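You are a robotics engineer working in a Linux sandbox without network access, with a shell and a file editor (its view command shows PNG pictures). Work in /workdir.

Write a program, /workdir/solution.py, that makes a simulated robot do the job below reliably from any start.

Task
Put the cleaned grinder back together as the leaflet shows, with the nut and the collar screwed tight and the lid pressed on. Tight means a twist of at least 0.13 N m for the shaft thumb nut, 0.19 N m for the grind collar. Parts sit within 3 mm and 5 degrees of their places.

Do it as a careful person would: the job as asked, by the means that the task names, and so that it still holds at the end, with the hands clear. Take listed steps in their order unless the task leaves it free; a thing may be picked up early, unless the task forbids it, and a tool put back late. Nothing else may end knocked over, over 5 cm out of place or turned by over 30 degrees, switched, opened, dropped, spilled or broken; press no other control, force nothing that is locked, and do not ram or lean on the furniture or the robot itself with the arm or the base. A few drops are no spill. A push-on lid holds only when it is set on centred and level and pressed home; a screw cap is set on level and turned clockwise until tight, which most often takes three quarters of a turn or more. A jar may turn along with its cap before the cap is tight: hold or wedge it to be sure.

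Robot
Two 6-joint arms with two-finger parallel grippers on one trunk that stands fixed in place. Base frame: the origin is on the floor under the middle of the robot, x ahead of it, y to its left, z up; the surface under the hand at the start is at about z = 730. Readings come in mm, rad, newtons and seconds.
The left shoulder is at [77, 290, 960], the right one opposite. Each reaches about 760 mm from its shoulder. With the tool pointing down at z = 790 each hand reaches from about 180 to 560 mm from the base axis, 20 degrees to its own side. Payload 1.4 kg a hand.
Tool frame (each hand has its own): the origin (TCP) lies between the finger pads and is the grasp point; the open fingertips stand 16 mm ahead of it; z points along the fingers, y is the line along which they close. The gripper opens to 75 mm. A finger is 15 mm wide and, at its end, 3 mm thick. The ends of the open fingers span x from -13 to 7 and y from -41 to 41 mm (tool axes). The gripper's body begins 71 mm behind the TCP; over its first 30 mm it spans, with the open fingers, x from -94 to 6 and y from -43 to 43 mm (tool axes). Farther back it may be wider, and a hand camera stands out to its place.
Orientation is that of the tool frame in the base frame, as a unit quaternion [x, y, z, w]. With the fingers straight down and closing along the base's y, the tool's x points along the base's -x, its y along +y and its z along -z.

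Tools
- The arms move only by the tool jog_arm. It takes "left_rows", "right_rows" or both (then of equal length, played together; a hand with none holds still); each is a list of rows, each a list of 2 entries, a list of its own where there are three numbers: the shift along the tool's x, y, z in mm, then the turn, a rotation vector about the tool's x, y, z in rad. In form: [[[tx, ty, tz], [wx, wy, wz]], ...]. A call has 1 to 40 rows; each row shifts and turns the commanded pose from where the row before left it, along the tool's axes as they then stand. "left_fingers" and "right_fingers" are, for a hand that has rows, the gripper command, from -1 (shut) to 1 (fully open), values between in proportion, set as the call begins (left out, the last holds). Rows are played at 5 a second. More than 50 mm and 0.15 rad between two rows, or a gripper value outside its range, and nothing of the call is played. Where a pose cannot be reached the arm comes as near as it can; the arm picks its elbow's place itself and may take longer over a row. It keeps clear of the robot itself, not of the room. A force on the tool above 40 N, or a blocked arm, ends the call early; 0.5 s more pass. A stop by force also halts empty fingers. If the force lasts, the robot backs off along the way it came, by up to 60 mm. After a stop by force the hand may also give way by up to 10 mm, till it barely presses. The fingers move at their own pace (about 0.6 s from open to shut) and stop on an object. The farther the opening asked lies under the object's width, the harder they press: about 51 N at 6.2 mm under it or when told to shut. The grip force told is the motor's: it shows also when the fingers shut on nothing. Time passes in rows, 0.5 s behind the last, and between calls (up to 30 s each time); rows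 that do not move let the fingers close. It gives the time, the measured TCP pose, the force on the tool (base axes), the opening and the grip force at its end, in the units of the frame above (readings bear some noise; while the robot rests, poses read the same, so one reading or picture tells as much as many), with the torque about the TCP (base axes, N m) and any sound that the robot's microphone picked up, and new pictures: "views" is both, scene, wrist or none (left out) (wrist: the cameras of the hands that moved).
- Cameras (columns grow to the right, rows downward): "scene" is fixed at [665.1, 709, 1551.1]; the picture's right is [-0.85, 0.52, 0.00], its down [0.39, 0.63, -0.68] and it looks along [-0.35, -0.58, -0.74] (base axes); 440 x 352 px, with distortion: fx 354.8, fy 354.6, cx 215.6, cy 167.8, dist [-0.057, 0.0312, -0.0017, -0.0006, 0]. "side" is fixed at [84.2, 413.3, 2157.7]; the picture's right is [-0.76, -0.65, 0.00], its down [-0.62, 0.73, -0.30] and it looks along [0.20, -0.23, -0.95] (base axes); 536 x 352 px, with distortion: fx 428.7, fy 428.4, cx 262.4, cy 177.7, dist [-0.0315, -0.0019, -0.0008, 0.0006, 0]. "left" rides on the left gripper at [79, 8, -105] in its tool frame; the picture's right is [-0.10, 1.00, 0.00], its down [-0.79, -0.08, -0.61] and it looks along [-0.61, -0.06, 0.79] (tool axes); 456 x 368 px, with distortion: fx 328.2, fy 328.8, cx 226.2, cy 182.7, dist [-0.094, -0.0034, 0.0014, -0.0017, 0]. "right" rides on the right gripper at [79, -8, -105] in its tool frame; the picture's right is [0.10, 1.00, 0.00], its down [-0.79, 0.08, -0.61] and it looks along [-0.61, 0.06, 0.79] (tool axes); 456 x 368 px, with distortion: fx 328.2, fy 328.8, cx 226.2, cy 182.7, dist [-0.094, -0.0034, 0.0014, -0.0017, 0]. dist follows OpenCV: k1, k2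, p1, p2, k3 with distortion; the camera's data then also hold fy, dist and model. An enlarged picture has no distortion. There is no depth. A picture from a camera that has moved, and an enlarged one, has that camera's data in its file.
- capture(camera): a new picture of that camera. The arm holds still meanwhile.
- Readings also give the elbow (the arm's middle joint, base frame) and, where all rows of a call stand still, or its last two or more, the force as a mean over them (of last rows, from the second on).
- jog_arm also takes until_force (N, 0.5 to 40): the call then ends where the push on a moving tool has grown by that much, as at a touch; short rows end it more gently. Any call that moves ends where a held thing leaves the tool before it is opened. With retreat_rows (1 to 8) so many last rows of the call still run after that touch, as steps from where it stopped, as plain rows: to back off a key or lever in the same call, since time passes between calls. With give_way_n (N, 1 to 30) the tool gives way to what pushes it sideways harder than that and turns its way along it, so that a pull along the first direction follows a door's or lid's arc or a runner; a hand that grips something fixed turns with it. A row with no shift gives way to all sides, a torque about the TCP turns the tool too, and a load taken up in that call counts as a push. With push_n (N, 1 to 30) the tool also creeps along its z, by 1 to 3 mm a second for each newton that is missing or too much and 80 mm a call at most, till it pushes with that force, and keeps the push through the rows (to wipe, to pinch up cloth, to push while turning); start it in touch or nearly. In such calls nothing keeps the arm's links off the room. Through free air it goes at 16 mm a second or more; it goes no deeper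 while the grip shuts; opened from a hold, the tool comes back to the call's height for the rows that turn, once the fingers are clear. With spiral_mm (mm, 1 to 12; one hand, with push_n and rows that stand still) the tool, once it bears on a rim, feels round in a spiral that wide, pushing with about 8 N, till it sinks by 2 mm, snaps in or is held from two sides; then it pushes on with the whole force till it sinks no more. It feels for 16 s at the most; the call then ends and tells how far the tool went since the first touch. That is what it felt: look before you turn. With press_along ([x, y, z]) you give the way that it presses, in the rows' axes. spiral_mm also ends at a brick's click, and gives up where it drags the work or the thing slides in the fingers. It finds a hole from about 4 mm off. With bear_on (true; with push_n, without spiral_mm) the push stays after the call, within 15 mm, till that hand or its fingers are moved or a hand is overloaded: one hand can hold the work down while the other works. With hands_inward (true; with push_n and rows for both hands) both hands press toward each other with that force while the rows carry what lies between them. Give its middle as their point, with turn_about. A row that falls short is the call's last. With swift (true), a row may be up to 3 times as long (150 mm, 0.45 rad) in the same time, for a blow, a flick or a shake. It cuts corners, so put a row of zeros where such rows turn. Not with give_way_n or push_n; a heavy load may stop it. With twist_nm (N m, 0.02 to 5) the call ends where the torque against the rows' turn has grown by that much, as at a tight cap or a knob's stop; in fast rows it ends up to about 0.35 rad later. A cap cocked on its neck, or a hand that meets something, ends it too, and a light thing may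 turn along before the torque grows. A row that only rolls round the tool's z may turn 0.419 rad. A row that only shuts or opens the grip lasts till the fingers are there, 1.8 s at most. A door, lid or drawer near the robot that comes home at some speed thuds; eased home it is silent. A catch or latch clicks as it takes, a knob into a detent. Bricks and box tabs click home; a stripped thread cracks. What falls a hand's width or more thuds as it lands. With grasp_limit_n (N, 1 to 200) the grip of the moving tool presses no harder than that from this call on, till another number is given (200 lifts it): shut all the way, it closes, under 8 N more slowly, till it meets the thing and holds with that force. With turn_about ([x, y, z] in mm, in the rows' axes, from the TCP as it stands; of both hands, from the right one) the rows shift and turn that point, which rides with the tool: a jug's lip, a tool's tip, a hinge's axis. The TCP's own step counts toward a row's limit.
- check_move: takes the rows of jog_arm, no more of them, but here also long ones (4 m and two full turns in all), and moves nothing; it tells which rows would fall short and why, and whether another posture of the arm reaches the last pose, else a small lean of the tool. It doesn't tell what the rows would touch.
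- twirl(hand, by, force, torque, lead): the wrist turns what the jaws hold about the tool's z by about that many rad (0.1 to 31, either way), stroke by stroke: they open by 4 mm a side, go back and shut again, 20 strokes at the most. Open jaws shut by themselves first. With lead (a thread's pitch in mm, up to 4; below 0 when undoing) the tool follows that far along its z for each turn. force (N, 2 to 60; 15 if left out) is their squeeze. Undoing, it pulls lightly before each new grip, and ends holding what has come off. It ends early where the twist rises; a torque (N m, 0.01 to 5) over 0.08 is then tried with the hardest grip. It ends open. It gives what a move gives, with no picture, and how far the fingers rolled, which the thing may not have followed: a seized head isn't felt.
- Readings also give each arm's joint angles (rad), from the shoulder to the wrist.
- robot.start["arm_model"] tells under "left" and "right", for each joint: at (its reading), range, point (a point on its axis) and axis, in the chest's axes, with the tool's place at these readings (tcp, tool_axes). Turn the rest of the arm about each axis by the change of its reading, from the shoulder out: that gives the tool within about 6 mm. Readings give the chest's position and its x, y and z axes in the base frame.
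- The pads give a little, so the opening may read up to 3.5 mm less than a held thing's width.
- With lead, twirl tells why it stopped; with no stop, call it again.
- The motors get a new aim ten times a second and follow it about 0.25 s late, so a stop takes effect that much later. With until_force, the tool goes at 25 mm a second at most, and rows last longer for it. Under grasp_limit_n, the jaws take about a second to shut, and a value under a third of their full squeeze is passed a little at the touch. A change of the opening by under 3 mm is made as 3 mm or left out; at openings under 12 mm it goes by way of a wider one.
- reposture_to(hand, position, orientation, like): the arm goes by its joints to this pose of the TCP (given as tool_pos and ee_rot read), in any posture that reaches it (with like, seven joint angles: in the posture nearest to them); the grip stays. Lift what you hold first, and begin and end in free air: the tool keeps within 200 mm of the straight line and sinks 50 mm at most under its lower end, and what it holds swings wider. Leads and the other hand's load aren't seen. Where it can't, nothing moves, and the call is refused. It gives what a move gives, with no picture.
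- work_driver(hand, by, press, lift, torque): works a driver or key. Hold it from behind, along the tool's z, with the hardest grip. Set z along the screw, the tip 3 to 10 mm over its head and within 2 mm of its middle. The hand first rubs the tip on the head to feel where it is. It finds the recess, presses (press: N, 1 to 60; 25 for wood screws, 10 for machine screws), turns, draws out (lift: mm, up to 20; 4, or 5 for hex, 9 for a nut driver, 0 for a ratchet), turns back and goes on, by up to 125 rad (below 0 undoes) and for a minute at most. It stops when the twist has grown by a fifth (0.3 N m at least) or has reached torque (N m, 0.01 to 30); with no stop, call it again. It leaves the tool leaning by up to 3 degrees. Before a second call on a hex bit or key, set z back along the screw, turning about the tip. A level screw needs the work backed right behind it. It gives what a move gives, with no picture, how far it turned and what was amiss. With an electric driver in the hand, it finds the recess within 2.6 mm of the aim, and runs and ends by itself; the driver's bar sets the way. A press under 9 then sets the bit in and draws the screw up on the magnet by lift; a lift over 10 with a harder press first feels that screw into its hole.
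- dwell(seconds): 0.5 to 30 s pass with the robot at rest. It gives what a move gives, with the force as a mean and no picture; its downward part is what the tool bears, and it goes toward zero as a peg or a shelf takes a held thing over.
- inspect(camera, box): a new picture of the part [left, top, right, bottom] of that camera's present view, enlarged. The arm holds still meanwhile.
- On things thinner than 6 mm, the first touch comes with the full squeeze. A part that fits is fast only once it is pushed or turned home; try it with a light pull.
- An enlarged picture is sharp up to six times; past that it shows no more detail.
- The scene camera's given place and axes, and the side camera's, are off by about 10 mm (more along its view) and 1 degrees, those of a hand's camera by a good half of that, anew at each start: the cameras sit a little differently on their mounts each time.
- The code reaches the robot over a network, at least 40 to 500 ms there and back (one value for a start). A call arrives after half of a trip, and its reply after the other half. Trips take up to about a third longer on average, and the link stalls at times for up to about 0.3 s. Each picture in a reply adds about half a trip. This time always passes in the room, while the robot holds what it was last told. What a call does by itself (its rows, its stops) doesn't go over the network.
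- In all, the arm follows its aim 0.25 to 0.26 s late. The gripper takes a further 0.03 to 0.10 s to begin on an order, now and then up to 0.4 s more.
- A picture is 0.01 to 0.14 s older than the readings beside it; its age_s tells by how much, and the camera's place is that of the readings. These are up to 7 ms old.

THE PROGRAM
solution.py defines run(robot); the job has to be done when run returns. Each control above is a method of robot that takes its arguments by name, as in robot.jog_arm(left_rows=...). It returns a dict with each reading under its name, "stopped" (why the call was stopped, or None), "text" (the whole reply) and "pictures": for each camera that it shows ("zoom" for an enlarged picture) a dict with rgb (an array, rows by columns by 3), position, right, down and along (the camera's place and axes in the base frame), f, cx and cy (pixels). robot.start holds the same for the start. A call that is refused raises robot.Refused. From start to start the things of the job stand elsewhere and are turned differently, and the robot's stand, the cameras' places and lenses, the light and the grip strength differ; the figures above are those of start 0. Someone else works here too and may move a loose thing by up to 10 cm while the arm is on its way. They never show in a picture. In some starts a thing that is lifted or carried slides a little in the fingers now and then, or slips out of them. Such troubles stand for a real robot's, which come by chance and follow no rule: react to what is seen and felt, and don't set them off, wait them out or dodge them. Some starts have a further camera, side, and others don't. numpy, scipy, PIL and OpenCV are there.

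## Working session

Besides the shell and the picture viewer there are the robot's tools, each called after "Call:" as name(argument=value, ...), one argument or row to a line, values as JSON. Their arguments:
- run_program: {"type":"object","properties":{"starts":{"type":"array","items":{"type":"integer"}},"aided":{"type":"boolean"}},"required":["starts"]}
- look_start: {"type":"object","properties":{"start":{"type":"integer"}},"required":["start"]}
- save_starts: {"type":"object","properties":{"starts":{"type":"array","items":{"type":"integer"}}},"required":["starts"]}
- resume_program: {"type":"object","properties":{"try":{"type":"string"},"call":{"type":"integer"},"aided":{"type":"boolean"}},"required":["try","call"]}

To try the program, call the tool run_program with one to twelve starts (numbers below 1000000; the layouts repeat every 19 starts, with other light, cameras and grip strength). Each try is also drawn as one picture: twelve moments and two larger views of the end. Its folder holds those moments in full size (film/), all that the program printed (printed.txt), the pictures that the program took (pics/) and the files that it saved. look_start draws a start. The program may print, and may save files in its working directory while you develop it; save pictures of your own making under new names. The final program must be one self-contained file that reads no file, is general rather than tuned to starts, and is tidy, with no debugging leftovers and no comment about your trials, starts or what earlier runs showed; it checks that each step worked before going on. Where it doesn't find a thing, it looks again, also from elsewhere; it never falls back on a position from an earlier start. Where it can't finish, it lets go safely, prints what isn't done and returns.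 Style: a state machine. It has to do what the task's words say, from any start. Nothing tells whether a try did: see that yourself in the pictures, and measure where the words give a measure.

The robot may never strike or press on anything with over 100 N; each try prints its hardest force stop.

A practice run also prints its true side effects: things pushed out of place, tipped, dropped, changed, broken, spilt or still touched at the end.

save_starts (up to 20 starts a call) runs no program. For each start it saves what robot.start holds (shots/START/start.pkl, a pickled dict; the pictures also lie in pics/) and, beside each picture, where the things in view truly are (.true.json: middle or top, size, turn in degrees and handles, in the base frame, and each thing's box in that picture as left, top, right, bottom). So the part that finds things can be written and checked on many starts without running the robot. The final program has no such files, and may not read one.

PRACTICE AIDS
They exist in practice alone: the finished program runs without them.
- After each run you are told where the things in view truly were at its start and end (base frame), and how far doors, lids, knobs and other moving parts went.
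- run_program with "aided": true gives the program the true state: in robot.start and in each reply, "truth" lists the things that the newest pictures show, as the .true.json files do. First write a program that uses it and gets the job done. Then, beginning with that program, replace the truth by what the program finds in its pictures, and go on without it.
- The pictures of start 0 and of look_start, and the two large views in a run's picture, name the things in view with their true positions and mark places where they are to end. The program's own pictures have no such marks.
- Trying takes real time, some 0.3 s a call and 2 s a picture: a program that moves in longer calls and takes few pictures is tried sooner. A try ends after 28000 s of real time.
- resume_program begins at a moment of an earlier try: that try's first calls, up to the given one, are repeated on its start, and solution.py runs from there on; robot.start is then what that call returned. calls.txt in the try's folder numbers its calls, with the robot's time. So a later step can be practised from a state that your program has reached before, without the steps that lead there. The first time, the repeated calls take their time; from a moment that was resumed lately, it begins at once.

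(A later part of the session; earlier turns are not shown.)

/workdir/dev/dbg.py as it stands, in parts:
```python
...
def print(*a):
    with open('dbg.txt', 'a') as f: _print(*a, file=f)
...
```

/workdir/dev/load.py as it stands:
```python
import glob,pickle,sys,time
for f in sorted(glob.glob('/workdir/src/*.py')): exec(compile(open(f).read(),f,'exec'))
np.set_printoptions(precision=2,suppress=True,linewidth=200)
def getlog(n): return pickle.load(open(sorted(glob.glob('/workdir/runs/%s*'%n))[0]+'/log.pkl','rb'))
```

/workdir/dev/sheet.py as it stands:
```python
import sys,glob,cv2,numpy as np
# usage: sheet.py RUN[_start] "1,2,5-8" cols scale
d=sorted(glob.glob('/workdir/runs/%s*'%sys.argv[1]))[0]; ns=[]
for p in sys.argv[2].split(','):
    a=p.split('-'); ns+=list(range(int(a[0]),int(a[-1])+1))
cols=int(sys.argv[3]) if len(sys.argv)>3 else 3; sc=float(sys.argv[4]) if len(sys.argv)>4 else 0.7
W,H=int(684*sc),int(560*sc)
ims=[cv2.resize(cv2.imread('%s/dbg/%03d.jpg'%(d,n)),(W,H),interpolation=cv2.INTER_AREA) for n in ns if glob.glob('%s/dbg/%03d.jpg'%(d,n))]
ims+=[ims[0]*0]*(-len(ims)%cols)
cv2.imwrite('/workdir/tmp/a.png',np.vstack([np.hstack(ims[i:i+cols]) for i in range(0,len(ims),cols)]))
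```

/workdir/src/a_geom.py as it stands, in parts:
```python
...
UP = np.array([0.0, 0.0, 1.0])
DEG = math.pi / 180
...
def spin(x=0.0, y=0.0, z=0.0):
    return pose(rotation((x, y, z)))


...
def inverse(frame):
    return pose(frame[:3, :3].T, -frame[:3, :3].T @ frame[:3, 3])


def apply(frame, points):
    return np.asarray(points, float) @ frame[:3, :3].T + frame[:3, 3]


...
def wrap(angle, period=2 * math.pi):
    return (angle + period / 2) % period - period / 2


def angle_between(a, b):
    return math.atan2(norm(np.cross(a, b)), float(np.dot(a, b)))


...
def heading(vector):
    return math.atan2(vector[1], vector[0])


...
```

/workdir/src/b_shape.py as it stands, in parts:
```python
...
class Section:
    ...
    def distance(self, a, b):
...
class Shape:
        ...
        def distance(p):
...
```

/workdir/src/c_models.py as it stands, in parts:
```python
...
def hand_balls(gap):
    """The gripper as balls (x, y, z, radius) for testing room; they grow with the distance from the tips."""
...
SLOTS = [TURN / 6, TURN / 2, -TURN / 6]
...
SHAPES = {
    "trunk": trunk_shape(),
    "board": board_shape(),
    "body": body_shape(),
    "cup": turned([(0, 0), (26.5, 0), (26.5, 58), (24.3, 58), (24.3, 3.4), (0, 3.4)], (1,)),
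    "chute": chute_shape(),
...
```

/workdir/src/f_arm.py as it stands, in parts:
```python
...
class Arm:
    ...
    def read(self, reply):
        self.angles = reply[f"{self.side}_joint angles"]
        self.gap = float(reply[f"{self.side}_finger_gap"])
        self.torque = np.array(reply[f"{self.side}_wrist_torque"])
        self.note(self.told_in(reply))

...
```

View /workdir/tmp/a.png

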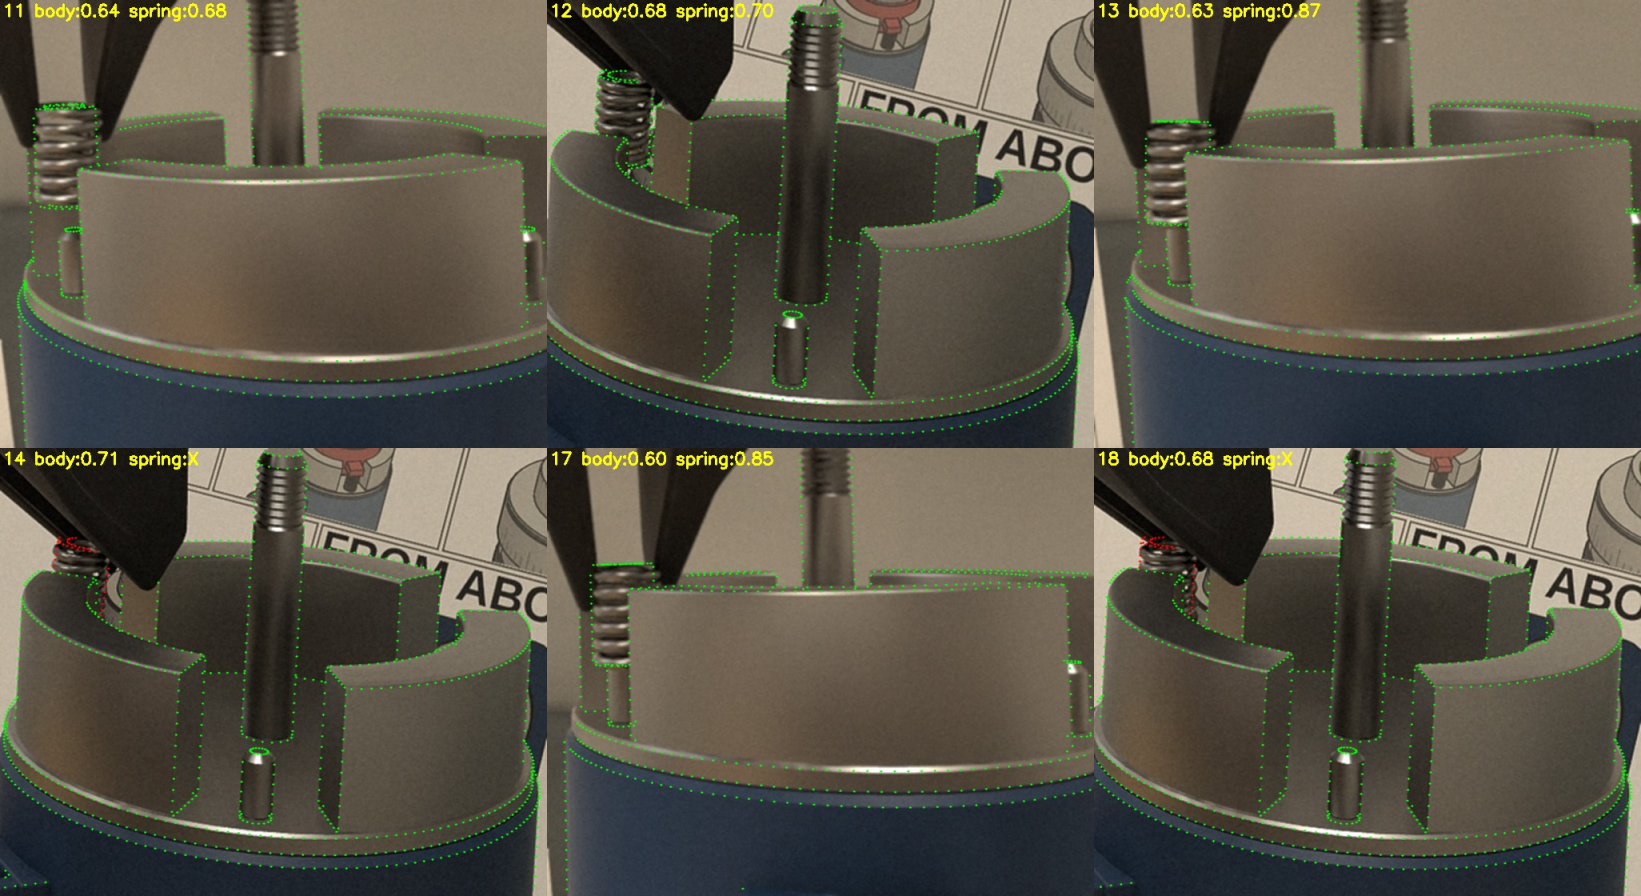

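```bash
cd /workdir; cat > dev/m_sp.py <<'E'
exec(open('/workdir/dev/load.py').read())
for run,ns in (('035_start17',(11,13,15,17,21)),('035_start20',(8,10,14,18,30)),('035_start26',(11,13))):
  log=getlog(run)
  for n in ns:
    e=[e for e in log if e['n']==n][-1]; body=[f for k,f in e['things'] if k=='body'][0]
    sp=e['frame']; gap,H=e['hands'][0]; rel=inverse(body)@H; s=inverse(body)@sp
    slot=min(SLOTS,key=lambda a:abs(wrap(a-heading(s[:3,3])))); R=spin(z=-slot); rel=R@rel; s=R@s
    B=hand_balls(round(gap)); P=apply(inverse(body)@H,B[:,:3]); d=SHAPES['body'].distance(P,10)-B[:,3]; i=d.argmin()
    print(run,n,'spring',s[:3,3],'yaw %.0f pitch %.0f'%(heading(rel[:3,2])/DEG,angle_between(rel[:3,2],-UP)/DEG),'clear %.1f'%d[i],B[i],apply(R,P[i]),'spring in hand',(inverse(H)@sp)[:3,3],gap)
E
python3 dev/m_sp.py
```

```text
035_start17 11 spring [ 35.68   0.34 143.29] yaw -106 pitch 50 clear -25.0 [ -44.    0. -115.   35.] [ 52.82  58.03 273.67] spring in hand [18.22  0.63 14.42] 8.0
035_start17 13 spring [ 36.77   3.67 139.47] yaw -106 pitch 50 clear -25.0 [ -44.    0. -115.   35.] [ 52.67  60.36 269.42] spring in hand [18.11  1.21 13.43] 8.0
035_start17 15 spring [ 34.18   0.26 143.42] yaw -109 pitch 55 clear -25.0 [ -44.    0. -115.   35.] [ 60.93  63.79 268.09] spring in hand [18.14  1.19 13.18] 8.0
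035_start17 17 spring [ 35.85   3.52 139.12] yaw -107 pitch 54 clear -25.0 [ -44.    0. -115.   35.] [ 58.89  66.49 264.53] spring in hand [18.37  1.   12.8 ] 8.0
035_start17 21 spring [ 33.35   0.78 142.77] yaw -107 pitch 55 clear -25.0 [ -44.    0. -115.   35.] [ 56.07  67.01 266.61] spring in hand [18.39  0.97 12.84] 8.0
035_start20 8 spring [ 36.38   4.4  143.5 ] yaw -105 pitch 54 clear -25.0 [ -44.    0. -115.   35.] [ 55.33  71.55 270.86] spring in hand [17.46  0.2  16.57] 8.8
035_start20 10 spring [ 36.42   1.42 136.63] yaw -105 pitch 53 clear -25.0 [ -44.    0. -115.   35.] [ 55.3   70.42 263.58] spring in hand [14.65  1.21 18.4 ] 8.8
035_start20 14 spring [ 36.03   1.44 136.34] yaw -106 pitch 54 clear -25.0 [ -44.    0. -115.   35.] [ 58.68  71.67 261.91] spring in hand [14.75  1.3  18.25] 8.8
035_start20 18 spring [ 36.15   1.47 136.37] yaw -105 pitch 55 clear -25.0 [ -44.    0. -115.   35.] [ 58.    73.34 261.36] spring in hand [14.92  1.49 18.38] 8.8
035_start20 30 spring [ 34.34   1.21 139.37] yaw -108 pitch 55 clear -25.0 [ -44.    0. -115.   35.] [ 62.83  72.01 265.11] spring in hand [16.04  1.26 19.27] 8.8
035_start26 11 spring [ 36.19   0.53 141.73] yaw 77 pitch 49 clear -25.0 [ -44.    0. -115.   35.] [ 22.98 -61.39 275.53] spring in hand [15.18 -0.36 20.68] 8.7
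035_start26 13 spring [ 35.47  -0.69 135.59] yaw 82 pitch 49 clear -25.0 [ -44.    0. -115.   35.] [ 27.08 -63.86 269.09] spring in hand [15.34 -1.17 20.51] 8.6
```

```bash
cd /workdir; awk '/== collar/{f=1} f' runs/035_start26/dbg.txt | grep -v "grip\|glide\|pic.* body" | cut -c1-190 | tail -n +22 | head -120
```

```text
   truth [([351.0, -21.0, 909.0], -168.0, 0)] z 146.63979761247253
CHECKPOINT collar call 301 [c301 t431 r480]
   plan_strokes 0.2s right pitch 5 range 2.40
   offset [ 0.17  0.   12.76] tilt 0.3
   settle miss [-0.06 -0.01  0.49] bias [0. 0. 0.]
   pic72 r collar 0.72/1413 moved(cam) [ 0.2 -0.4  0.3] err [1.5 1.1 0.7] tilt 0.2/0
   offset [ 0.12  0.08 12.72] tilt 0.2
   settle miss [0.16 0.95 0.07] bias [-0.81  0.14  1.98]
   turn [-1.15 -3.55] [8.72 8.14] () pad [ -0.56  -0.35 182.03] bias [-0.81  0.14  1.98] [([351.0, -21.0, 909.0], 56.0, 0)]
   lag 0.55 T [-0.26 -0.06  0.07] gap 57.4
   offset [ 0.12  0.08 12.72] tilt 0.2
   turn [-3.54 -1.15] [12.15 12.15] () pad [ -1.65   1.43 183.62] bias [-0.81  0.14  1.98] [([351.0, -21.0, 909.0], 56.0, 0)]
   offset [-0.    0.   12.15] tilt 0.0
   turn [-1.15 -3.55] [8.15 7.57] () pad [ -0.11  -0.95 182.6 ] bias [-0.81  0.14  1.98] [([351.0, -21.0, 908.0], -80.0, 0)]
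   lag 0.60 T [-0.26  0.17  0.03] gap 57.4
   offset [-0.    0.   12.15] tilt 0.0
   turn [-3.54 -1.15] [11.58 11.58] () pad [ -0.01   0.67 183.11] bias [-0.81  0.14  1.98] [([351.0, -21.0, 908.0], -80.0, 0)]
   offset [ 0.    0.   11.58] tilt 0.0
   turn [-1.15 -3.55] [7.58 7.  ] () pad [ -0.96  -0.59 181.54] bias [-0.81  0.14  1.98] [([351.0, -21.0, 908.0], 144.0, 0)]
   lag 0.86 T [ 0.05 -0.15  0.06] gap 57.4
   offset [ 0.    0.   11.58] tilt 0.0
   turn [-3.54 -1.15] [11.01 11.01] () pad [ -1.38   1.76 181.83] bias [-0.81  0.14  1.98] [([351.0, -21.0, 908.0], 143.0, 0)]
   pic73 r collar 0.76/1306 moved(cam) [ 0.2 -0.2  0.2] err [ 1.5  1.  -0.2] tilt 0.0/0
   offset [ 0.04  0.05 10.84] tilt 0.0
   turn [-1.15 -3.55] [10.84 10.27] () pad [ -0.26  -0.89 181.19] bias [-0.81  0.14  1.98] [([351.0, -21.0, 907.0], 7.0, 0)]
   lag 0.71 T [0.12 0.   0.08] gap 57.4
   offset [ 0.04  0.05 10.84] tilt 0.0
   turn [-3.54 -1.15] [10.27 10.27] () pad [ -1.85   1.24 181.27] bias [-0.81  0.14  1.98] [([351.0, -21.0, 907.0], 7.0, 0)]
   offset [-0.    0.   10.27] tilt 0.0
   turn [-1.15 -3.55] [10.27  9.7 ] () pad [ -0.23  -0.72 181.  ] bias [-0.81  0.14  1.98] [([351.0, -21.0, 907.0], -129.0, 0)]
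   lag 0.60 T [ 0.24 -0.03  0.09] gap 57.3
   offset [-0.    0.   10.27] tilt 0.0
   turn [-3.53 -1.15] [9.7 9.7] () pad [ -0.61   0.96 181.67] bias [-0.81  0.14  1.98] [([351.0, -21.0, 907.0], -129.0, 0)]
   offset [0.  0.  9.7] tilt 0.0
   turn [-1.15 -3.55] [9.7  9.13] () pad [  0.04  -1.   181.49] bias [-0.81  0.14  1.98] [([351.0, -21.0, 906.0], 95.0, 0)]
   lag 0.66 T [-0.36  0.21  0.11] gap 57.3
   offset [0.  0.  9.7] tilt 0.0
   turn [-3.54 -1.15] [9.13 9.13] () pad [ -1.23   1.24 181.47] bias [-0.81  0.14  1.98] [([351.0, -21.0, 906.0], 95.0, 0)]
   pic74 r collar 0.77/1314 moved(cam) [ 0.1 -0.1  0.2] err [1.4 1.  0. ] tilt 0.1/0
   offset [0.02 0.04 9.03] tilt 0.1
   turn [-1.15 -3.55] [9.03 8.46] () pad [ -0.44  -1.24 180.91] bias [-0.81  0.14  1.98] [([351.0, -21.0, 906.0], -43.0, 0)]
   lag 0.73 T [-0.28  0.21  0.04] gap 57.0
   offset [0.02 0.04 9.03] tilt 0.1
   turn [-3.53 -1.15] [8.46 8.46] () pad [ -2.45   0.64 180.22] bias [-0.81  0.14  1.98] [([351.0, -21.0, 906.0], -43.0, 0)]
   offset [ 0.   -0.    8.46] tilt 0.0
   turn [-1.15 -3.55] [8.46 7.89] () pad [ -0.12  -1.12 179.59] bias [-0.81  0.14  1.98] [([351.0, -21.0, 905.0], -180.0, 0)]
   lag 0.94 T [-0.04  0.04  0.07] gap 56.6
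   offset [ 0.   -0.    8.46] tilt 0.0
   turn [-3.53 -1.15] [7.89 7.89] () pad [ -2.26   0.36 179.42] bias [-0.81  0.14  1.98] [([351.0, -21.0, 905.0], -180.0, 0)]
   offset [-0.   -0.    7.89] tilt 0.0
   [358 jog_arm] stopped in row 4 (right hand): the torque grew by the amount asked; the commanded pose is now the measured one STOP:stopped in row 4 (right hand): the torque grew by the amo
   turn [-1.15 -3.55] [7.89 7.32] () pad [ -1.77   0.51 179.11] bias [-0.81  0.14  1.98] [([351.0, -21.0, 905.0], 167.0, 0)]
   turn [-1.42 -1.15] [7.83 7.83] () pad [ -0.8   -0.31 178.92] bias [-0.81  0.14  1.98] [([351.0, -21.0, 905.0], 167.0, 0)]
   offset [0.   0.   7.83] tilt 0.0
   turn [-1.15 -1.37] [7.83 7.78] () pad [ -0.21  -3.01 178.64] bias [-0.81  0.14  1.98] [([351.0, -21.0, 905.0], 167.0, 0)]
   lag 1.98 T [-0.1   0.25  0.13] gap 56.6
   turn [-1.37 -1.59] [7.78 7.73] () pad [ -0.38  -5.54 178.71] bias [-0.81  0.14  1.98] [([351.0, -21.0, 905.0], 167.0, 0)]
   lag 4.79 T [-0.09  0.36  0.53] gap 57.0
   offset [0.   0.   7.83] tilt 0.0
   turn [-1.5  -1.15] [7.75 7.75] () pad [ -2.99   1.33 179.73] bias [-0.81  0.14  1.98] [([351.0, -21.0, 905.0], 167.0, 0)]
   pic75 r collar 0.76/1313 moved(cam) [0.1 0.  0.1] err [ 1.   1.  -0.2] tilt 0.1/0
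   offset [0.05 0.03 7.77] tilt 0.1
   turn [-1.15 -1.37] [7.77 7.72] () pad [ -0.54  -2.77 179.25] bias [-0.81  0.14  1.98] [([351.0, -21.0, 905.0], 167.0, 0)]
   lag 1.51 T [-0.05  0.1   0.09] gap 56.8
   turn [-1.37 -1.59] [7.72 7.67] () pad [ -0.7   -6.   179.39] bias [-0.81  0.14  1.98] [([351.0, -21.0, 905.0], 167.0, 0)]
   lag 4.45 T [-0.08  0.35  0.55] gap 57.0
collar z 142.65378165913944
CHECKPOINT collared call 375 [c375 t583 r751]
== guard [c375 t583 r751]
   plan_grasp 1.4s ('right', 2.67, 26.4, 'pitch 25', 'pad [ 0.  0. 22.]')
   pic76 r guard 0.49/520 moved(cam) [ 0.9  1.  -0.8] err [0.7 0.9 0.1] tilt 0.0/0
   plan_grasp 0.6s ('right', 2.32, 26.4, 'pitch 20', 'pad [ 0.  0. 22.]')
   settle miss [ 0.24  0.03 -0.84] bias [-0.46  0.12 -0.71]
   pic77 r guard FAIL moved(cam) [0. 0. 0.] err [0.7 0.9 0.1] tilt 0.0/0
take the guard is not where it was
   plan_grasp 1.2s ('right', 2.32, 26.4, 'pitch 20', 'pad [ 0.  0. 22.]')
   pic78 r guard FAIL moved(cam) [0. 0. 0.] err [0.  0.  0.2] tilt 0.0/0
take the guard is not where it was
   plan_grasp 1.2s ('right', 2.36, 26.4, 'pitch 20', 'pad [ 0.  0. 22.]')
   pic79 r guard FAIL moved(cam) [0. 0. 0.] err [0.  0.  0.2] tilt 0.0/0
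take the guard is not where it was
Traceback (most recent call last):
  File "solution.py", line 1999, in run
    try: work(robot)
         ~~~~^^^^^^^
  File "solution.py", line 2076, in work
    elif among((313, -20), (506, -80)): crown(b); top(b)
                                                  ~~~^^^
  File "solution.py", line 2061, in top
    RECIPES['guard'].seat = (0, 0, z + 26.2); do(b, b.T['guard'][0], True)
                                              ~~^^^^^^^^^^^^^^^^^^^^^^^^^^
  File "solution.py", line 2039, in do
    try: seat = b.insert(arm, part)
                         ^^^
UnboundLocalError: cannot access local variable 'arm' where it is not associated with a value

UnboundLocalError: cannot access local variable 'arm' where it is not associated with a value
[c419 t615 r779]
```

```bash
cd /workdir; python3 dev/sheet.py 035_start26 "76-79,17,18" 3 0.75
```

```text
(no output)
```

View /workdir/tmp/a.png

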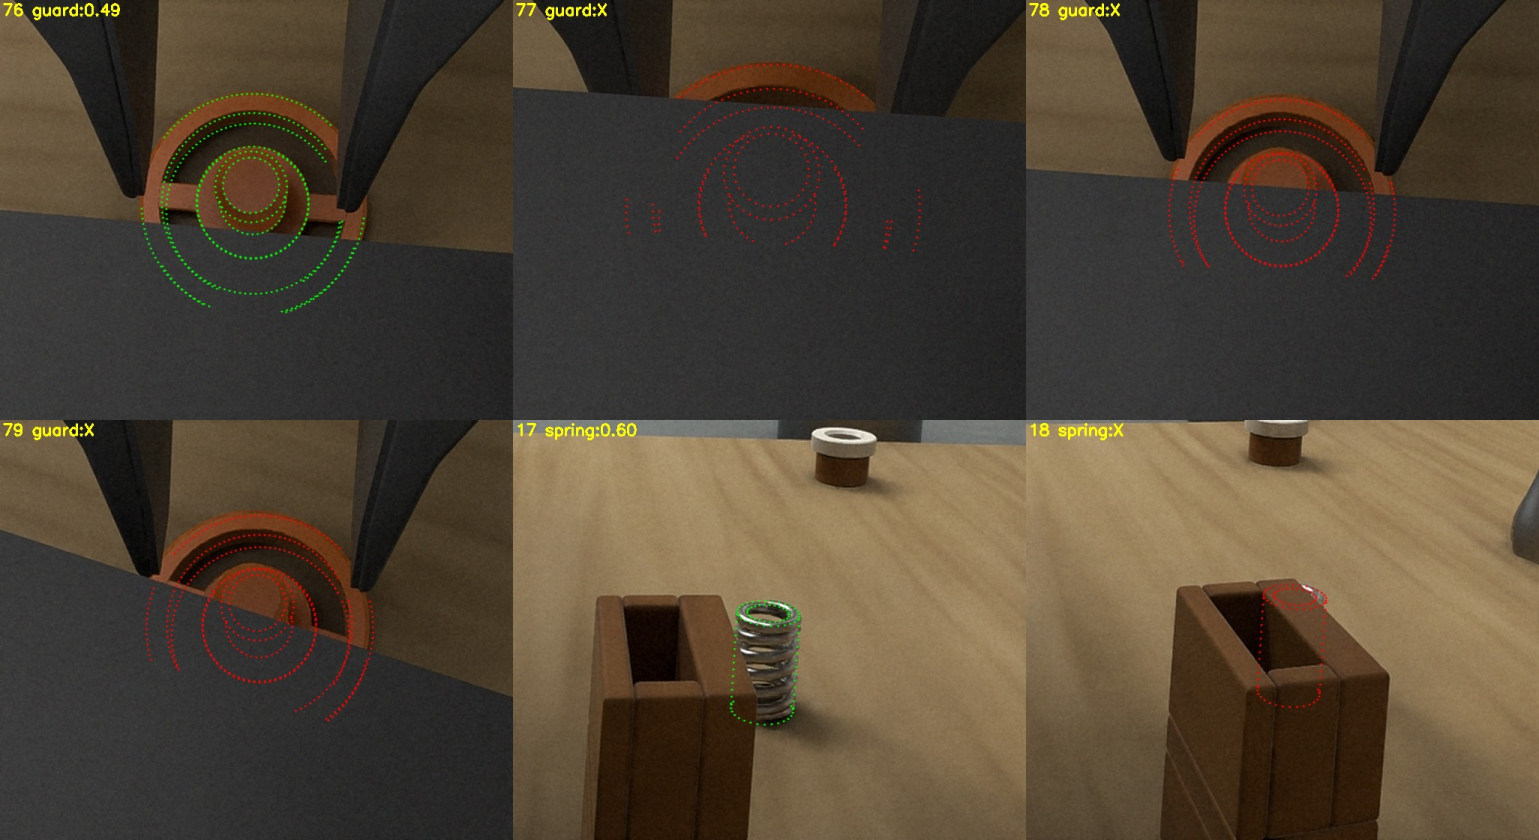

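```bash
cd /workdir; awk '/== guard/{f=1} f' runs/035_start24/dbg.txt | grep -v "grip\|glide\|pic.* body" | cut -c1-150 | head -150
```

```text
== guard [c203 t276 r313]
   plan_grasp 0.3s ('right', 1.07, 26.4, 'pitch 40', 'pad [ 0.  0. 22.]')
   pic22 r guard 0.67/505 moved(cam) [-2.9  1.7 -2.7] err [-1.7 -0.9  0. ] tilt 0.0/0
   plan_grasp 0.1s ('right', 1.07, 26.4, 'pitch 40', 'pad [ 0.  0. 22.]')
   settle miss [ 0.36  0.84 -0.16] bias [-0.87  0.07 -1.93]
   pic23 r guard 0.66/533 moved(cam) [-0.2 -0.7 -0.2] err [-1.8 -0.9  0. ] tilt 0.0/0
   settle miss [0.   0.64 0.15] bias [-1.02 -0.06 -2.66]
   pic24 r guard 0.69/450 moved(cam) [-0.2  0.2  1.1] err [ 1.  -3.1  2.4] tilt 0.6/0
   pic25 r guard 0.69/452 moved(cam) [ 0.  -0.   0.2] err [ 1.9 -3.2  1.7] tilt 0.1/0
   pic26 l guard 0.69/466 moved(cam) [ 2.6 -2.8  2.9] err [ 3.4 -1.5 -0.3] tilt 0.1/0
   pic27 r guard 0.69/455 moved(cam) [-0.  0.  0.] err [ 2.7 -1.   0.6] tilt 0.6/1
   pic29 l guard 0.72/447 moved(cam) [-0.2 -0.  -0.2] err [ 2.1 -0.6  0.5] tilt 0.6/1
   pic30 r guard 0.68/455 moved(cam) [-0.   0.   0.1] err [1.8 0.4 0.7] tilt 0.4/1
   pic31 l guard 0.69/438 moved(cam) [ 0.3  0.3 -0.1] err [1.8 0.8 0.8] tilt 0.4/1
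   pic32 r guard 0.68/454 moved(cam) [0.  0.  0.1] err [ 1.8 -0.   0.4] tilt 0.4/1
   pic33 l guard 0.69/438 moved(cam) [-0.   0.2 -0.1] err [1.8 0.  0.6] tilt 0.4/1
   advance miss [-0.45 -1.12 -3.48]
   offset [ 1.14 -0.34 18.79] tilt 0.1
   wiggle miss [-0.16 -0.49 -0.12]
   offset [ 0.63 -0.22 17.97] tilt 0.3
   wiggle miss [-0.59 -0.1  -1.05]
   offset [ 0.16 -0.7  18.05] tilt 0.2
   advance miss [-0.64 -0.42 -6.78]
   offset [ 0.74 -0.97 17.73] tilt 0.8
   wiggle miss [ 0.15 -0.57 -1.13]
   offset [ 0.61  0.06 17.91] tilt 0.3
   wiggle miss [-0.62 -0.31 -1.02]
   offset [ 0.49 -0.65 17.98] tilt 0.2
   pic34 r guard 0.68/454 moved(cam) [ 0.1 -0.  -0.1] err [ 1.6 -0.1  0.2] tilt 0.5/1
   pic36 l guard 0.74/442 moved(cam) [ 0.6 -0.   0.1] err [1.9 0.2 0.2] tilt 0.6/1
   offset [ 0.75  0.98 18.01] tilt 0.7
   pic37 r guard 0.68/455 moved(cam) [ 0. -0.  0.] err [2.1 0.7 0.9] tilt 0.8/1
   pic38 l guard 0.70/439 moved(cam) [ 0.1 -0.1  0.1] err [2.2 0.8 0.9] tilt 0.8/1
   advance miss [ 0.6  -2.15 -3.53]
   offset [ 2.11  0.89 18.84] tilt 0.1
   wiggle miss [ 0.72 -1.58 -0.21]
   offset [ 1.48  0.9  18.07] tilt 0.1
   wiggle miss [ 0.65 -1.53 -0.91]
   offset [ 1.46  0.77 18.01] tilt 0.2
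   advance miss [-0.35 -0.57 -6.33]
   offset [ 0.88 -0.57 17.26] tilt 0.7
   wiggle miss [ 0.12 -1.56 -1.27]
   offset [ 1.68  0.15 17.61] tilt 0.4
   wiggle miss [-0.06 -1.43 -1.11]
   offset [ 1.61  0.04 17.78] tilt 0.4
   pic39 r guard 0.68/456 moved(cam) [ 0.  -0.1 -0.1] err [ 1.6  0.9 -0.3] tilt 0.2/1
   pic41 l guard 0.74/431 moved(cam) [-0.4  1.1  0.1] err [1.7 0.4 0.6] tilt 0.5/1
   offset [ 1.4   1.37 18.49] tilt 0.5
   pic42 r guard 0.67/453 moved(cam) [ 0. -0.  0.] err [ 2.1 -0.   1.1] tilt 0.8/1
   pic43 l guard 0.70/441 moved(cam) [-0.  -0.2  0.2] err [ 2.2 -0.   0.9] tilt 0.9/1
   pic44 r guard 0.67/456 moved(cam) [-0. -0.  0.] err [1.4 2.  0.4] tilt 0.5/1
   pic46 l guard 0.74/432 moved(cam) [-0.6  0.7  0.1] err [1.4 1.3 0.5] tilt 0.6/1
   pic47 r guard 0.68/455 moved(cam) [0. 0. 0.] err [1.  0.8 1.3] tilt 0.4/1
   pic49 l guard 0.77/440 moved(cam) [ 0.1 -0.1 -0. ] err [1.  0.9 1.2] tilt 0.4/1
   advance miss [-0.94  0.16 -4.45]
   offset [-0.02 -1.01 19.76] tilt 0.1
   wiggle miss [ 0.25 -0.64  8.12]
   offset [ 0.16  0.51 10.52] tilt 0.8
   advance miss [ 0.09 -0.42  0.17]
   offset [-0.07  0.4  10.48] tilt 0.9
   advance miss [-0.4   0.46 -2.05]
   offset [-0.76 -0.26  0.93] tilt 0.7
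   wiggle miss [ 0.1  -0.43 -0.45]
   offset [0.27 0.15 0.35] tilt 0.2
   pic50 r guard 0.74/111 moved(cam) [-0.1  0.2  0.2] err [1.9 0.5 0.6] tilt 0.2/0
   pic51 l guard 0.65/180 moved(cam) [0.1 0.1 0.1] err [2.  0.6 0.6] tilt 0.3/0
   offset [0.1  0.81 0.57] tilt 0.3
   pic52 r guard 0.71/316 moved(cam) [ 0.7 -0.1 -0.3] err [2.3 0.8 0.6] tilt 0.3/0
   pic54 l guard 0.77/309 moved(cam) [-0.3  0.  -0. ] err [2.2 0.5 0.6] tilt 0.1/0
   offset [0.07 0.62 0.54] tilt 0.1
   truth [([511.0, 49.0, 924.0], 84.0, 0)] z 168.62016098171762
CHECKPOINT guard call 283 [c283 t414 r510]
== hopper [c283 t414 r510]
   plan_grasp 1.5s ('right', 1.03, 71, 'pitch 40', 'pad [ 0.  0. 26.]')
   pic55 r hopper 0.67/465 moved(cam) [ 0.1  1.3 -1.4] err [-0.7  0.6  0. ] tilt 0.0/0
   plan_grasp 0.3s ('right', 1.04, 71, 'pitch 40', 'pad [ 0.  0. 26.]')
   settle miss [ 0.05  0.51 -0.05] bias [-0.73 -0.52 -0.48]
   settle miss [0.48 1.66 0.36] bias [-0.73 -0.52 -0.48]
   pic56 r hopper 0.59/468 moved(cam) [-0.1  0.2  2.4] err [2.6 0.3 1.2] tilt 1.2/2
   pic58 r hopper 0.65/450 moved(cam) [-0.1 -0.   0.5] err [2.5 0.9 0.7] tilt 0.3/1
   pic60 l hopper 0.69/382 moved(cam) [-0.5  1.2  0.6] err [2.3 0.5 1.4] tilt 0.4/1
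   advance miss [-0.34  0.44 -4.85]
   offset [-0.01 -0.56  8.3 ] tilt 0.3
   wiggle miss [ 0.05  0.89 -0.37]
   offset [-0.32 -0.77  7.68] tilt 0.1
   wiggle miss [ 0.64 -0.33 -0.98]
   offset [-0.42  0.51  7.67] tilt 0.1
   pic61 r hopper 0.61/467 moved(cam) [0.4 0.  0.1] err [2.3 1.  0.9] tilt 0.0/1
   pic63 l hopper 0.69/383 moved(cam) [0.1 0.6 0.6] err [2.4 0.6 1.3] tilt 0.5/1
   offset [-1.79  1.02  8.06] tilt 0.7
   pic64 r hopper 0.61/462 moved(cam) [0.  0.  0.1] err [ 3.3 -0.1  1.9] tilt 0.6/1
   pic66 l hopper 0.70/398 moved(cam) [-0.5 -0.7 -0.2] err [3.1 0.  1.4] tilt 0.7/1
   pic67 r hopper 0.61/463 moved(cam) [-0.  -0.   0.1] err [3.1 0.2 1.1] tilt 0.7/1
   pic69 l hopper 0.68/387 moved(cam) [-0.1 -0.2  0.1] err [2.7 0.5 1.1] tilt 0.7/1
   advance miss [-0.85 -1.52 -2.13]
   offset [1.04 1.   5.51] tilt 0.6
   wiggle miss [-0.22 -1.22  4.24]
   offset [0.6  0.96 0.24] tilt 0.2
   advance miss [ 0.02 -1.32 -1.27]
   offset [0.53 1.23 0.28] tilt 0.1
   pic70 r hopper 0.65/361 moved(cam) [0.3 0.1 0.3] err [2.6 0.4 0.3] tilt 0.9/1
   pic72 l hopper 0.70/324 moved(cam) [0.3 0.3 0.2] err [2.8 0.3 0.5] tilt 0.6/1
   offset [-0.23  1.57  0.35] tilt 0.1
   pic73 r hopper 0.54/440 moved(cam) [ 0.9 -1.   1.2] err [ 3.9 -0.1  0.2] tilt 1.0/0
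   pic75 l hopper 0.64/474 moved(cam) [-0.9  0.8 -0.2] err [ 3.  -0.5  0.9] tilt 1.1/0
   offset [-0.73  0.67 -0.38] tilt 1.4
   truth [([511.0, 49.0, 937.0], 18.0, 0)] z 179.24108406109053
CHECKPOINT hopper call 333 [c333 t488 r633]
== bellows [c333 t488 r633]
   plan_grasp 0.4s ('right', 1.03, 70, 'pitch 40', 'pad [ 0.  0. 26.]')
   pic76 r bellows 0.79/418 moved(cam) [-1.8  1.  -2.4] err [-1.1 -1.7  0.2] tilt 0.0/0
   plan_grasp 0.2s ('right', 1.03, 70, 'pitch 40', 'pad [ 0.  0. 26.]')
   settle miss [-0.18  0.41 -0.34] bias [-0.97 -0.36 -1.65]
   settle miss [-0.39 -0.57 -0.13] bias [-0.97 -0.36 -1.65]
   pic77 r bellows FAIL moved(cam) [0. 0. 0.] err [-0.3 -3.1  1. ] tilt 0.1/0
   pic79 r bellows 0.53/412 moved(cam) [-5.  -0.4  0.8] err [ 3.4 -6.5  0.8] tilt 1.8/0
   pic81 r bellows 0.56/413 moved(cam) [-0.   0.  -0.5] err [ 2.9 -4.7  1.3] tilt 0.2/1
   pic83 l bellows 0.55/274 moved(cam) [ 1.3 -1.4 -0.5] err [ 4.4 -4.6  0.1] tilt 0.4/1
   pic84 r bellows FAIL moved(cam) [0. 0. 0.] err [ 4.2 -5.4  3.4] tilt 0.2/2
   pic86 l bellows FAIL moved(cam) [0. 0. 0.] err [ 4.2 -5.4  3.4] tilt 0.2/2
   advance miss [-1.05  0.3  -5.82]
   offset [-1.09  0.91  8.39] tilt 0.6
   wiggle miss [-0.77  0.68  0.15]
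   offset [-0.44  1.14  7.31] tilt 0.4
   wiggle miss [-1.35  0.43 -0.67]
   offset [-1.07  1.44  7.06] tilt 0.5
   pic87 r bellows FAIL moved(cam) [0. 0. 0.] err [ 4.4 -5.7  2.7] tilt 1.1/2
   pic89 l bellows 0.71/252 moved(cam) [-0.8 -3.1 -0.6] err [ 3.8 -5.1 -0.3] tilt 4.1/2
   offset [ 1.33 -1.6   3.66] tilt 4.6
   pic90 r bellows FAIL moved(cam) [0. 0. 0.] err [ 5.1 -6.2  1.2] tilt 0.3/3
   pic92 l bellows 0.73/285 moved(cam) [-0.1 -1.3 -0. ] err [ 3.8 -4.5  0.2] tilt 0.1/3
   advance miss [ 0.19 -1.32 -3.77]
   offset [-0.47 -1.1   6.23] tilt 0.3
   wiggle miss [ 0.91 -0.64  3.67]
   offset [ 0.59 -1.07  1.51] tilt 0.3
   advance miss [-0.48  1.4  -2.68]
   offset [0.62 1.32 1.62] tilt 0.3
   wiggle miss [-0.23  0.71 -0.62]
   offset [0.29 0.75 1.24] tilt 0.1
   wiggle miss [-0.26  0.79 -1.03]
   offset [0.19 0.8  1.29] tilt 0.1
   pic93 r bellows 0.53/328 moved(cam) [-0.7 -1.3 -0.1] err [ 4.2 -5.6 -1.7] tilt 2.4/3
   pic95 l bellows 0.69/243 moved(cam) [-0.4  1.1  0. ] err [ 3.7 -5.7 -0.7] tilt 1.4/3
   offset [2.33 0.61 1.27] tilt 1.3
   pic96 r bellows FAIL moved(cam) [0. 0. 0.] err [  6.3  -2.2 -33.7] tilt 0.7/5
   pic98 l bellows FAIL moved(cam) [0. 0. 0.] err [  6.3  -2.4 -33.8] tilt 0.7/5
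   offset [-0.    0.    1.27] tilt 0.0
   truth [([508.0, 50.0, 1003.0], -146.0, 5)] z 244.26252564442882
CHECKPOINT bellows call 386 [c386 t573 r826]
Traceback (most recent call last):
```

```bash
cd /workdir; python3 dev/sheet.py 035_start24 "76,77,79,83,89,93,95,96,98" 3 0.75; grep -A40 "== bellows" runs/035_start24/dbg.txt | grep grip;  grep "grip" runs/035_start24/dbg.txt | tail -3
```

```text
   grip (70,) -> 69.7 read-aim [1.98 0.85 3.06]
   grip (70,) -> 69.7 read-aim [1.06 0.51 1.93]
   grip (61,) -> 60.6 read-aim [1.46 0.8  1.61]
   grip (0, 10) -> 51.0 read-aim [1.86 0.1  1.71]
   grip (61,) -> 60.6 read-aim [1.46 0.8  1.61]
   grip (0, 10) -> 51.0 read-aim [1.86 0.1  1.71]
   grip (51.0,) -> 51.5 read-aim [ 1.03 -0.57 -0.34]
```

View /workdir/tmp/a.png

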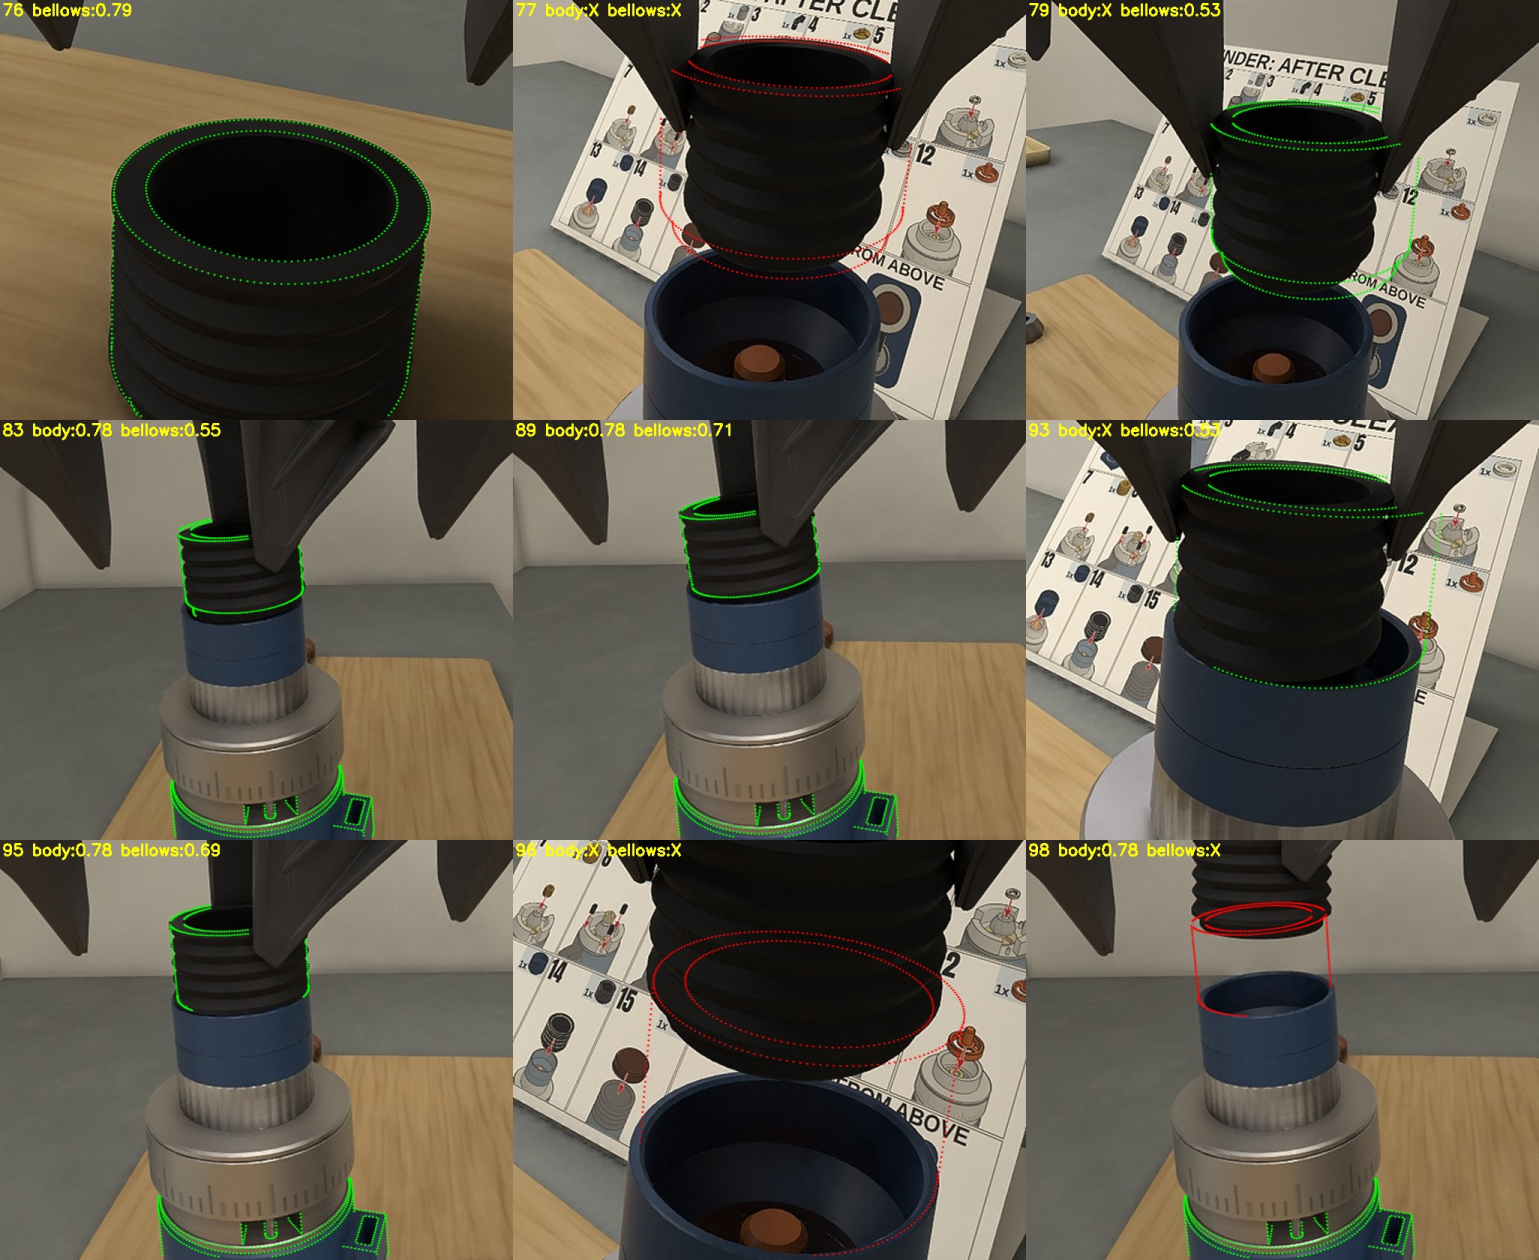

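```bash
cd /workdir; awk '/surveyed/{f=1} f' runs/035_start32/dbg.txt | grep -v "grip\|glide" | cut -c1-150 | head -20;  awk '/surveyed/{f=1} f' runs/035_start8/dbg.txt | grep -v "grip\|glide" | cut -c1-150 | head -16; awk '/== sweeper/{f=1} f' runs/035_start0/dbg.txt | grep  "==\|wiggle\|advance\|offset\|lag\|FAIL" | cut -c1-90 | head -100 | paste - - 
```

```text
surveyed [c65 t64 r61]
   pic3 l body 0.74/1688 moved(cam) [-0.2 -2.8  4.9] err [ 1.  -2.8 -0. ] tilt 0.0/0
   pic4 r body FAIL moved(cam) [0. 0. 0.] err [ 1.  -2.8 -0. ] tilt 0.0/0
== collar [c70 t75 r75]
   plan_grasp 1.5s ('right', 0.06, 71, 'pitch 15', 'pad [ 0.  0. 36.]')
   pic5 r collar 0.66/1026 moved(cam) [ -6.5 -15.8  -7.6] err [ 5.5 -3.9 -0. ] tilt 0.0/0
   plan_grasp 0.3s ('right', 0.04, 71, 'pitch 15', 'pad [ 0.  0. 36.]')
   pic6 r collar 0.72/1268 moved(cam) [-0.4  0.8 -0.4] err [ 6.1 -3.7  0. ] tilt 0.0/0
   plan_grasp 0.3s ('right', 0.04, 71, 'pitch 15', 'pad [ 0.  0. 36.]')
   settle miss [-1.   -0.26 -1.05] bias [ 0.25 -0.81 -1.03]
   settle miss [-0.04  1.01  1.17] bias [ 0.25 -0.81 -1.03]
   pic7 r body 0.76/531 moved(cam) [-7.7  6.2 -0.2] err [ 4.6 -2.8  0. ] tilt 0.0/0
   pic7 r collar 0.73/1292 moved(cam) [ 0.1 -0.5  0.1] err [ 3.4 -3.1  1.5] tilt 0.2/0
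insert the collar cannot be seated as it is held
   offset [-5.43 -6.93 31.51] tilt 0.2
   pic8 r body 0.60/708 moved(cam) [-0.6  0.4  0.2] err [ 4.9 -2.8  0. ] tilt 0.0/0
   pic8 r collar FAIL moved(cam) [0. 0. 0.] err [40.3 -1.  43.5] tilt 0.0/54
   pic9 l body FAIL moved(cam) [0. 0. 0.] err [ 4.9 -2.8  0. ] tilt 0.0/0
   pic9 l collar FAIL moved(cam) [0. 0. 0.] err [40.3 -1.  43.5] tilt 0.0/54
   pic10 l body FAIL moved(cam) [0. 0. 0.] err [ 4.9 -2.8  0. ] tilt 0.0/0
surveyed [c65 t55 r55]
   pic3 l body 0.66/1584 moved(cam) [ 16.  -10.6   7.9] err [ 9.5  0.9 -1.2] tilt 6.8/7
   pic4 r body 0.71/1781 moved(cam) [ 7.6 -8.7 -2.3] err [ 7.3  1.3 -0.9] tilt 6.9/7
== sweeper [c70 t71 r76]
   plan_grasp 5.6s ('left', 4.47, 31.2, 'pitch 45', 'pad [ 0.   0.  11.2]')
   pic5 l sweeper 0.77/406 moved(cam) [-7.4  3.3  7.9] err [ 0.8  2.4 -0.5] tilt 21.8/22
   plan_grasp 0.7s None
take no way to take the sweeper
   plan_grasp 1.1s ('left', 4.53, 31.2, 'pitch 45', 'pad [ 0.   0.  11.2]')
   pic6 l sweeper FAIL moved(cam) [0. 0. 0.] err [0. 0. 0.] tilt 0.0/22
take the sweeper is not where it was
   plan_grasp 1.1s ('left', 4.53, 31.2, 'pitch 45', 'pad [ 0.   0.  11.2]')
   pic7 l sweeper FAIL moved(cam) [0. 0. 0.] err [0. 0. 0.] tilt 0.0/22
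take the sweeper is not where it was
Traceback (most recent call last):
  File "solution.py", line 1999, in run
== sweeper [c70 t74 r73]	   advance miss [ 0.   -0.64 -2.19]
   offset [ 0.72  0.27 42.67] tilt 0.5	   wiggle miss [-0.18 -2.49  9.19]
   offset [ 2.79  0.39 32.43] tilt 0.9	   advance miss [ 0.34 -1.28 -0.88]
   offset [ 1.51  0.74 36.83] tilt 0.9	   advance miss [ 0.46 -1.16 -4.72]
   offset [1.44 0.89 3.67] tilt 1.1	   wiggle miss [-0.25 -2.2   2.7 ]
   offset [ 2.37  0.09 -0.04] tilt 0.4	   offset [-0.28  0.68  0.42] tilt 0.1
   offset [-0.2   0.63  0.13] tilt 0.4	== cone [c105 t140 r161]
   advance miss [ 0.38  0.18 -2.04]	   offset [ 0.49  0.23 30.48] tilt 0.6
   wiggle miss [ 0.58 -1.57  5.98]	   offset [ 1.44 -1.39 23.42] tilt 0.9
   advance miss [ 0.93 -1.09  0.47]	   offset [ 1.67 -0.84 23.43] tilt 1.2
   advance miss [ 0.63 -0.03 -2.82]	   offset [1.02 0.02 1.71] tilt 1.3
   wiggle miss [ 0.81 -0.56  1.31]	   offset [ 1.09 -0.33 -0.64] tilt 0.5
   offset [0.22 0.48 0.05] tilt 0.4	   offset [ 0.27  0.36 -0.07] tilt 0.5
== spacer [c139 t198 r241]	   advance miss [-0.03 -0.9  -2.3 ]
   offset [-0.57 -0.72 13.79] tilt 0.1	   wiggle miss [ 0.61 -1.54  4.58]
   offset [-0.43 -1.81  8.13] tilt 0.8	   advance miss [ 0.07 -1.66  0.22]
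   offset [-0.95 -1.62  6.69] tilt 1.0	   advance miss [ 0.37 -1.15 -1.05]
   offset [-0.39 -1.42  5.95] tilt 1.1	   offset [0.93 0.52 6.04] tilt 1.2
   offset [-0.49 -0.88  0.13] tilt 0.6	== nut [c180 t253 r329]
   advance miss [ 0.5   0.1  -3.57]	   offset [-0.58 -0.48 11.03] tilt 0.7
   wiggle miss [ 0.06 -0.6  -0.74]	   offset [-0.36  0.38 10.78] tilt 0.2
   wiggle miss [-0.17 -1.21 -1.05]	   offset [-0.5   0.99 10.85] tilt 0.4
   offset [ 0.7  -2.03 11.74] tilt 0.9	   advance miss [-0.04  0.82 -3.57]
   offset [ 0.55 -0.6  11.07] tilt 0.1	   wiggle miss [-0.4  -0.37 -0.82]
   offset [ 0.21  0.51 10.91] tilt 0.3	   wiggle miss [-0.23 -0.28 -0.88]
   offset [ 0.13  0.34 10.81] tilt 0.3	   offset [ 1.02 -2.25 11.84] tilt 0.5
   advance miss [ 0.32 -1.83 -1.17]	   offset [-1.44  1.28  8.65] tilt 0.2
   advance miss [ 0.42 -1.02 -2.39]	   offset [-1.    0.59  8.58] tilt 0.1
   wiggle miss [ 0.67 -1.23  0.19]	   offset [-1.33  0.64  7.38] tilt 0.3
   offset [-0.22 -0.04  8.13] tilt 0.6	   offset [-0.28 -0.12  8.1 ] tilt 0.4
   offset [-0.3   0.03  8.1 ] tilt 0.4	   offset [-0.21 -0.    8.  ] tilt 0.4
   lag 0.15 T [-0.13 -0.06  0.04] gap 17.8	   offset [-0.21 -0.    8.  ] tilt 0.4
   offset [-0.    0.    7.57] tilt 0.0	   lag 0.36 T [-0.23  0.11  0.01] gap 17.8
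   offset [-0.    0.    7.57] tilt 0.0	   offset [0.   0.   7.14] tilt 0.0
   lag 0.37 T [-0.22  0.07  0.04] gap 17.6	   offset [0.   0.   7.14] tilt 0.0
   offset [ 0.   -0.01  6.6 ] tilt 0.1	   lag 0.19 T [ 0.06 -0.06  0.05] gap 17.6
   offset [ 0.   -0.01  6.6 ] tilt 0.1	   offset [0.   0.   6.17] tilt 0.0
   lag 0.63 T [-0.18  0.2   0.06] gap 17.2	   offset [0.   0.   6.17] tilt 0.0
   offset [0.   0.   5.75] tilt 0.0	   lag 0.51 T [-0.21  0.09  0.03] gap 17.4
   offset [0.   0.   5.75] tilt 0.0	   offset [0.01 0.01 5.41] tilt 0.2
   lag 0.23 T [-0.01  0.    0.05] gap 17.6	   offset [0.01 0.01 5.41] tilt 0.2
   offset [ 0.   -0.    4.98] tilt 0.0	   lag 0.12 T [ 0.11 -0.03  0.03] gap 17.6
   offset [ 0.   -0.    4.98] tilt 0.0	   offset [ 0.   -0.    4.55] tilt 0.0
   lag -0.00 T [ 0.12 -0.1   0.05] gap 17.6	   offset [ 0.   -0.    4.55] tilt 0.0
   offset [-0.03 -0.    4.16] tilt 0.1	   lag 0.33 T [-0.01 -0.04  0.01] gap 17.8
   offset [-0.03 -0.    4.16] tilt 0.1	   offset [0.   0.   3.73] tilt 0.0
   lag 0.48 T [-0.02 -0.01  0.03] gap 17.8	   offset [0.   0.   3.73] tilt 0.0
   offset [-0.    0.    3.31] tilt 0.0	   lag 0.66 T [-0.2   0.22  0.05] gap 17.6
   offset [-0.    0.    3.31] tilt 0.0	   offset [-0.01 -0.03  2.75] tilt 0.2
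   lag 0.42 T [-0.08  0.02  0.07] gap 17.6	   offset [-0.01 -0.03  2.75] tilt 0.2
```

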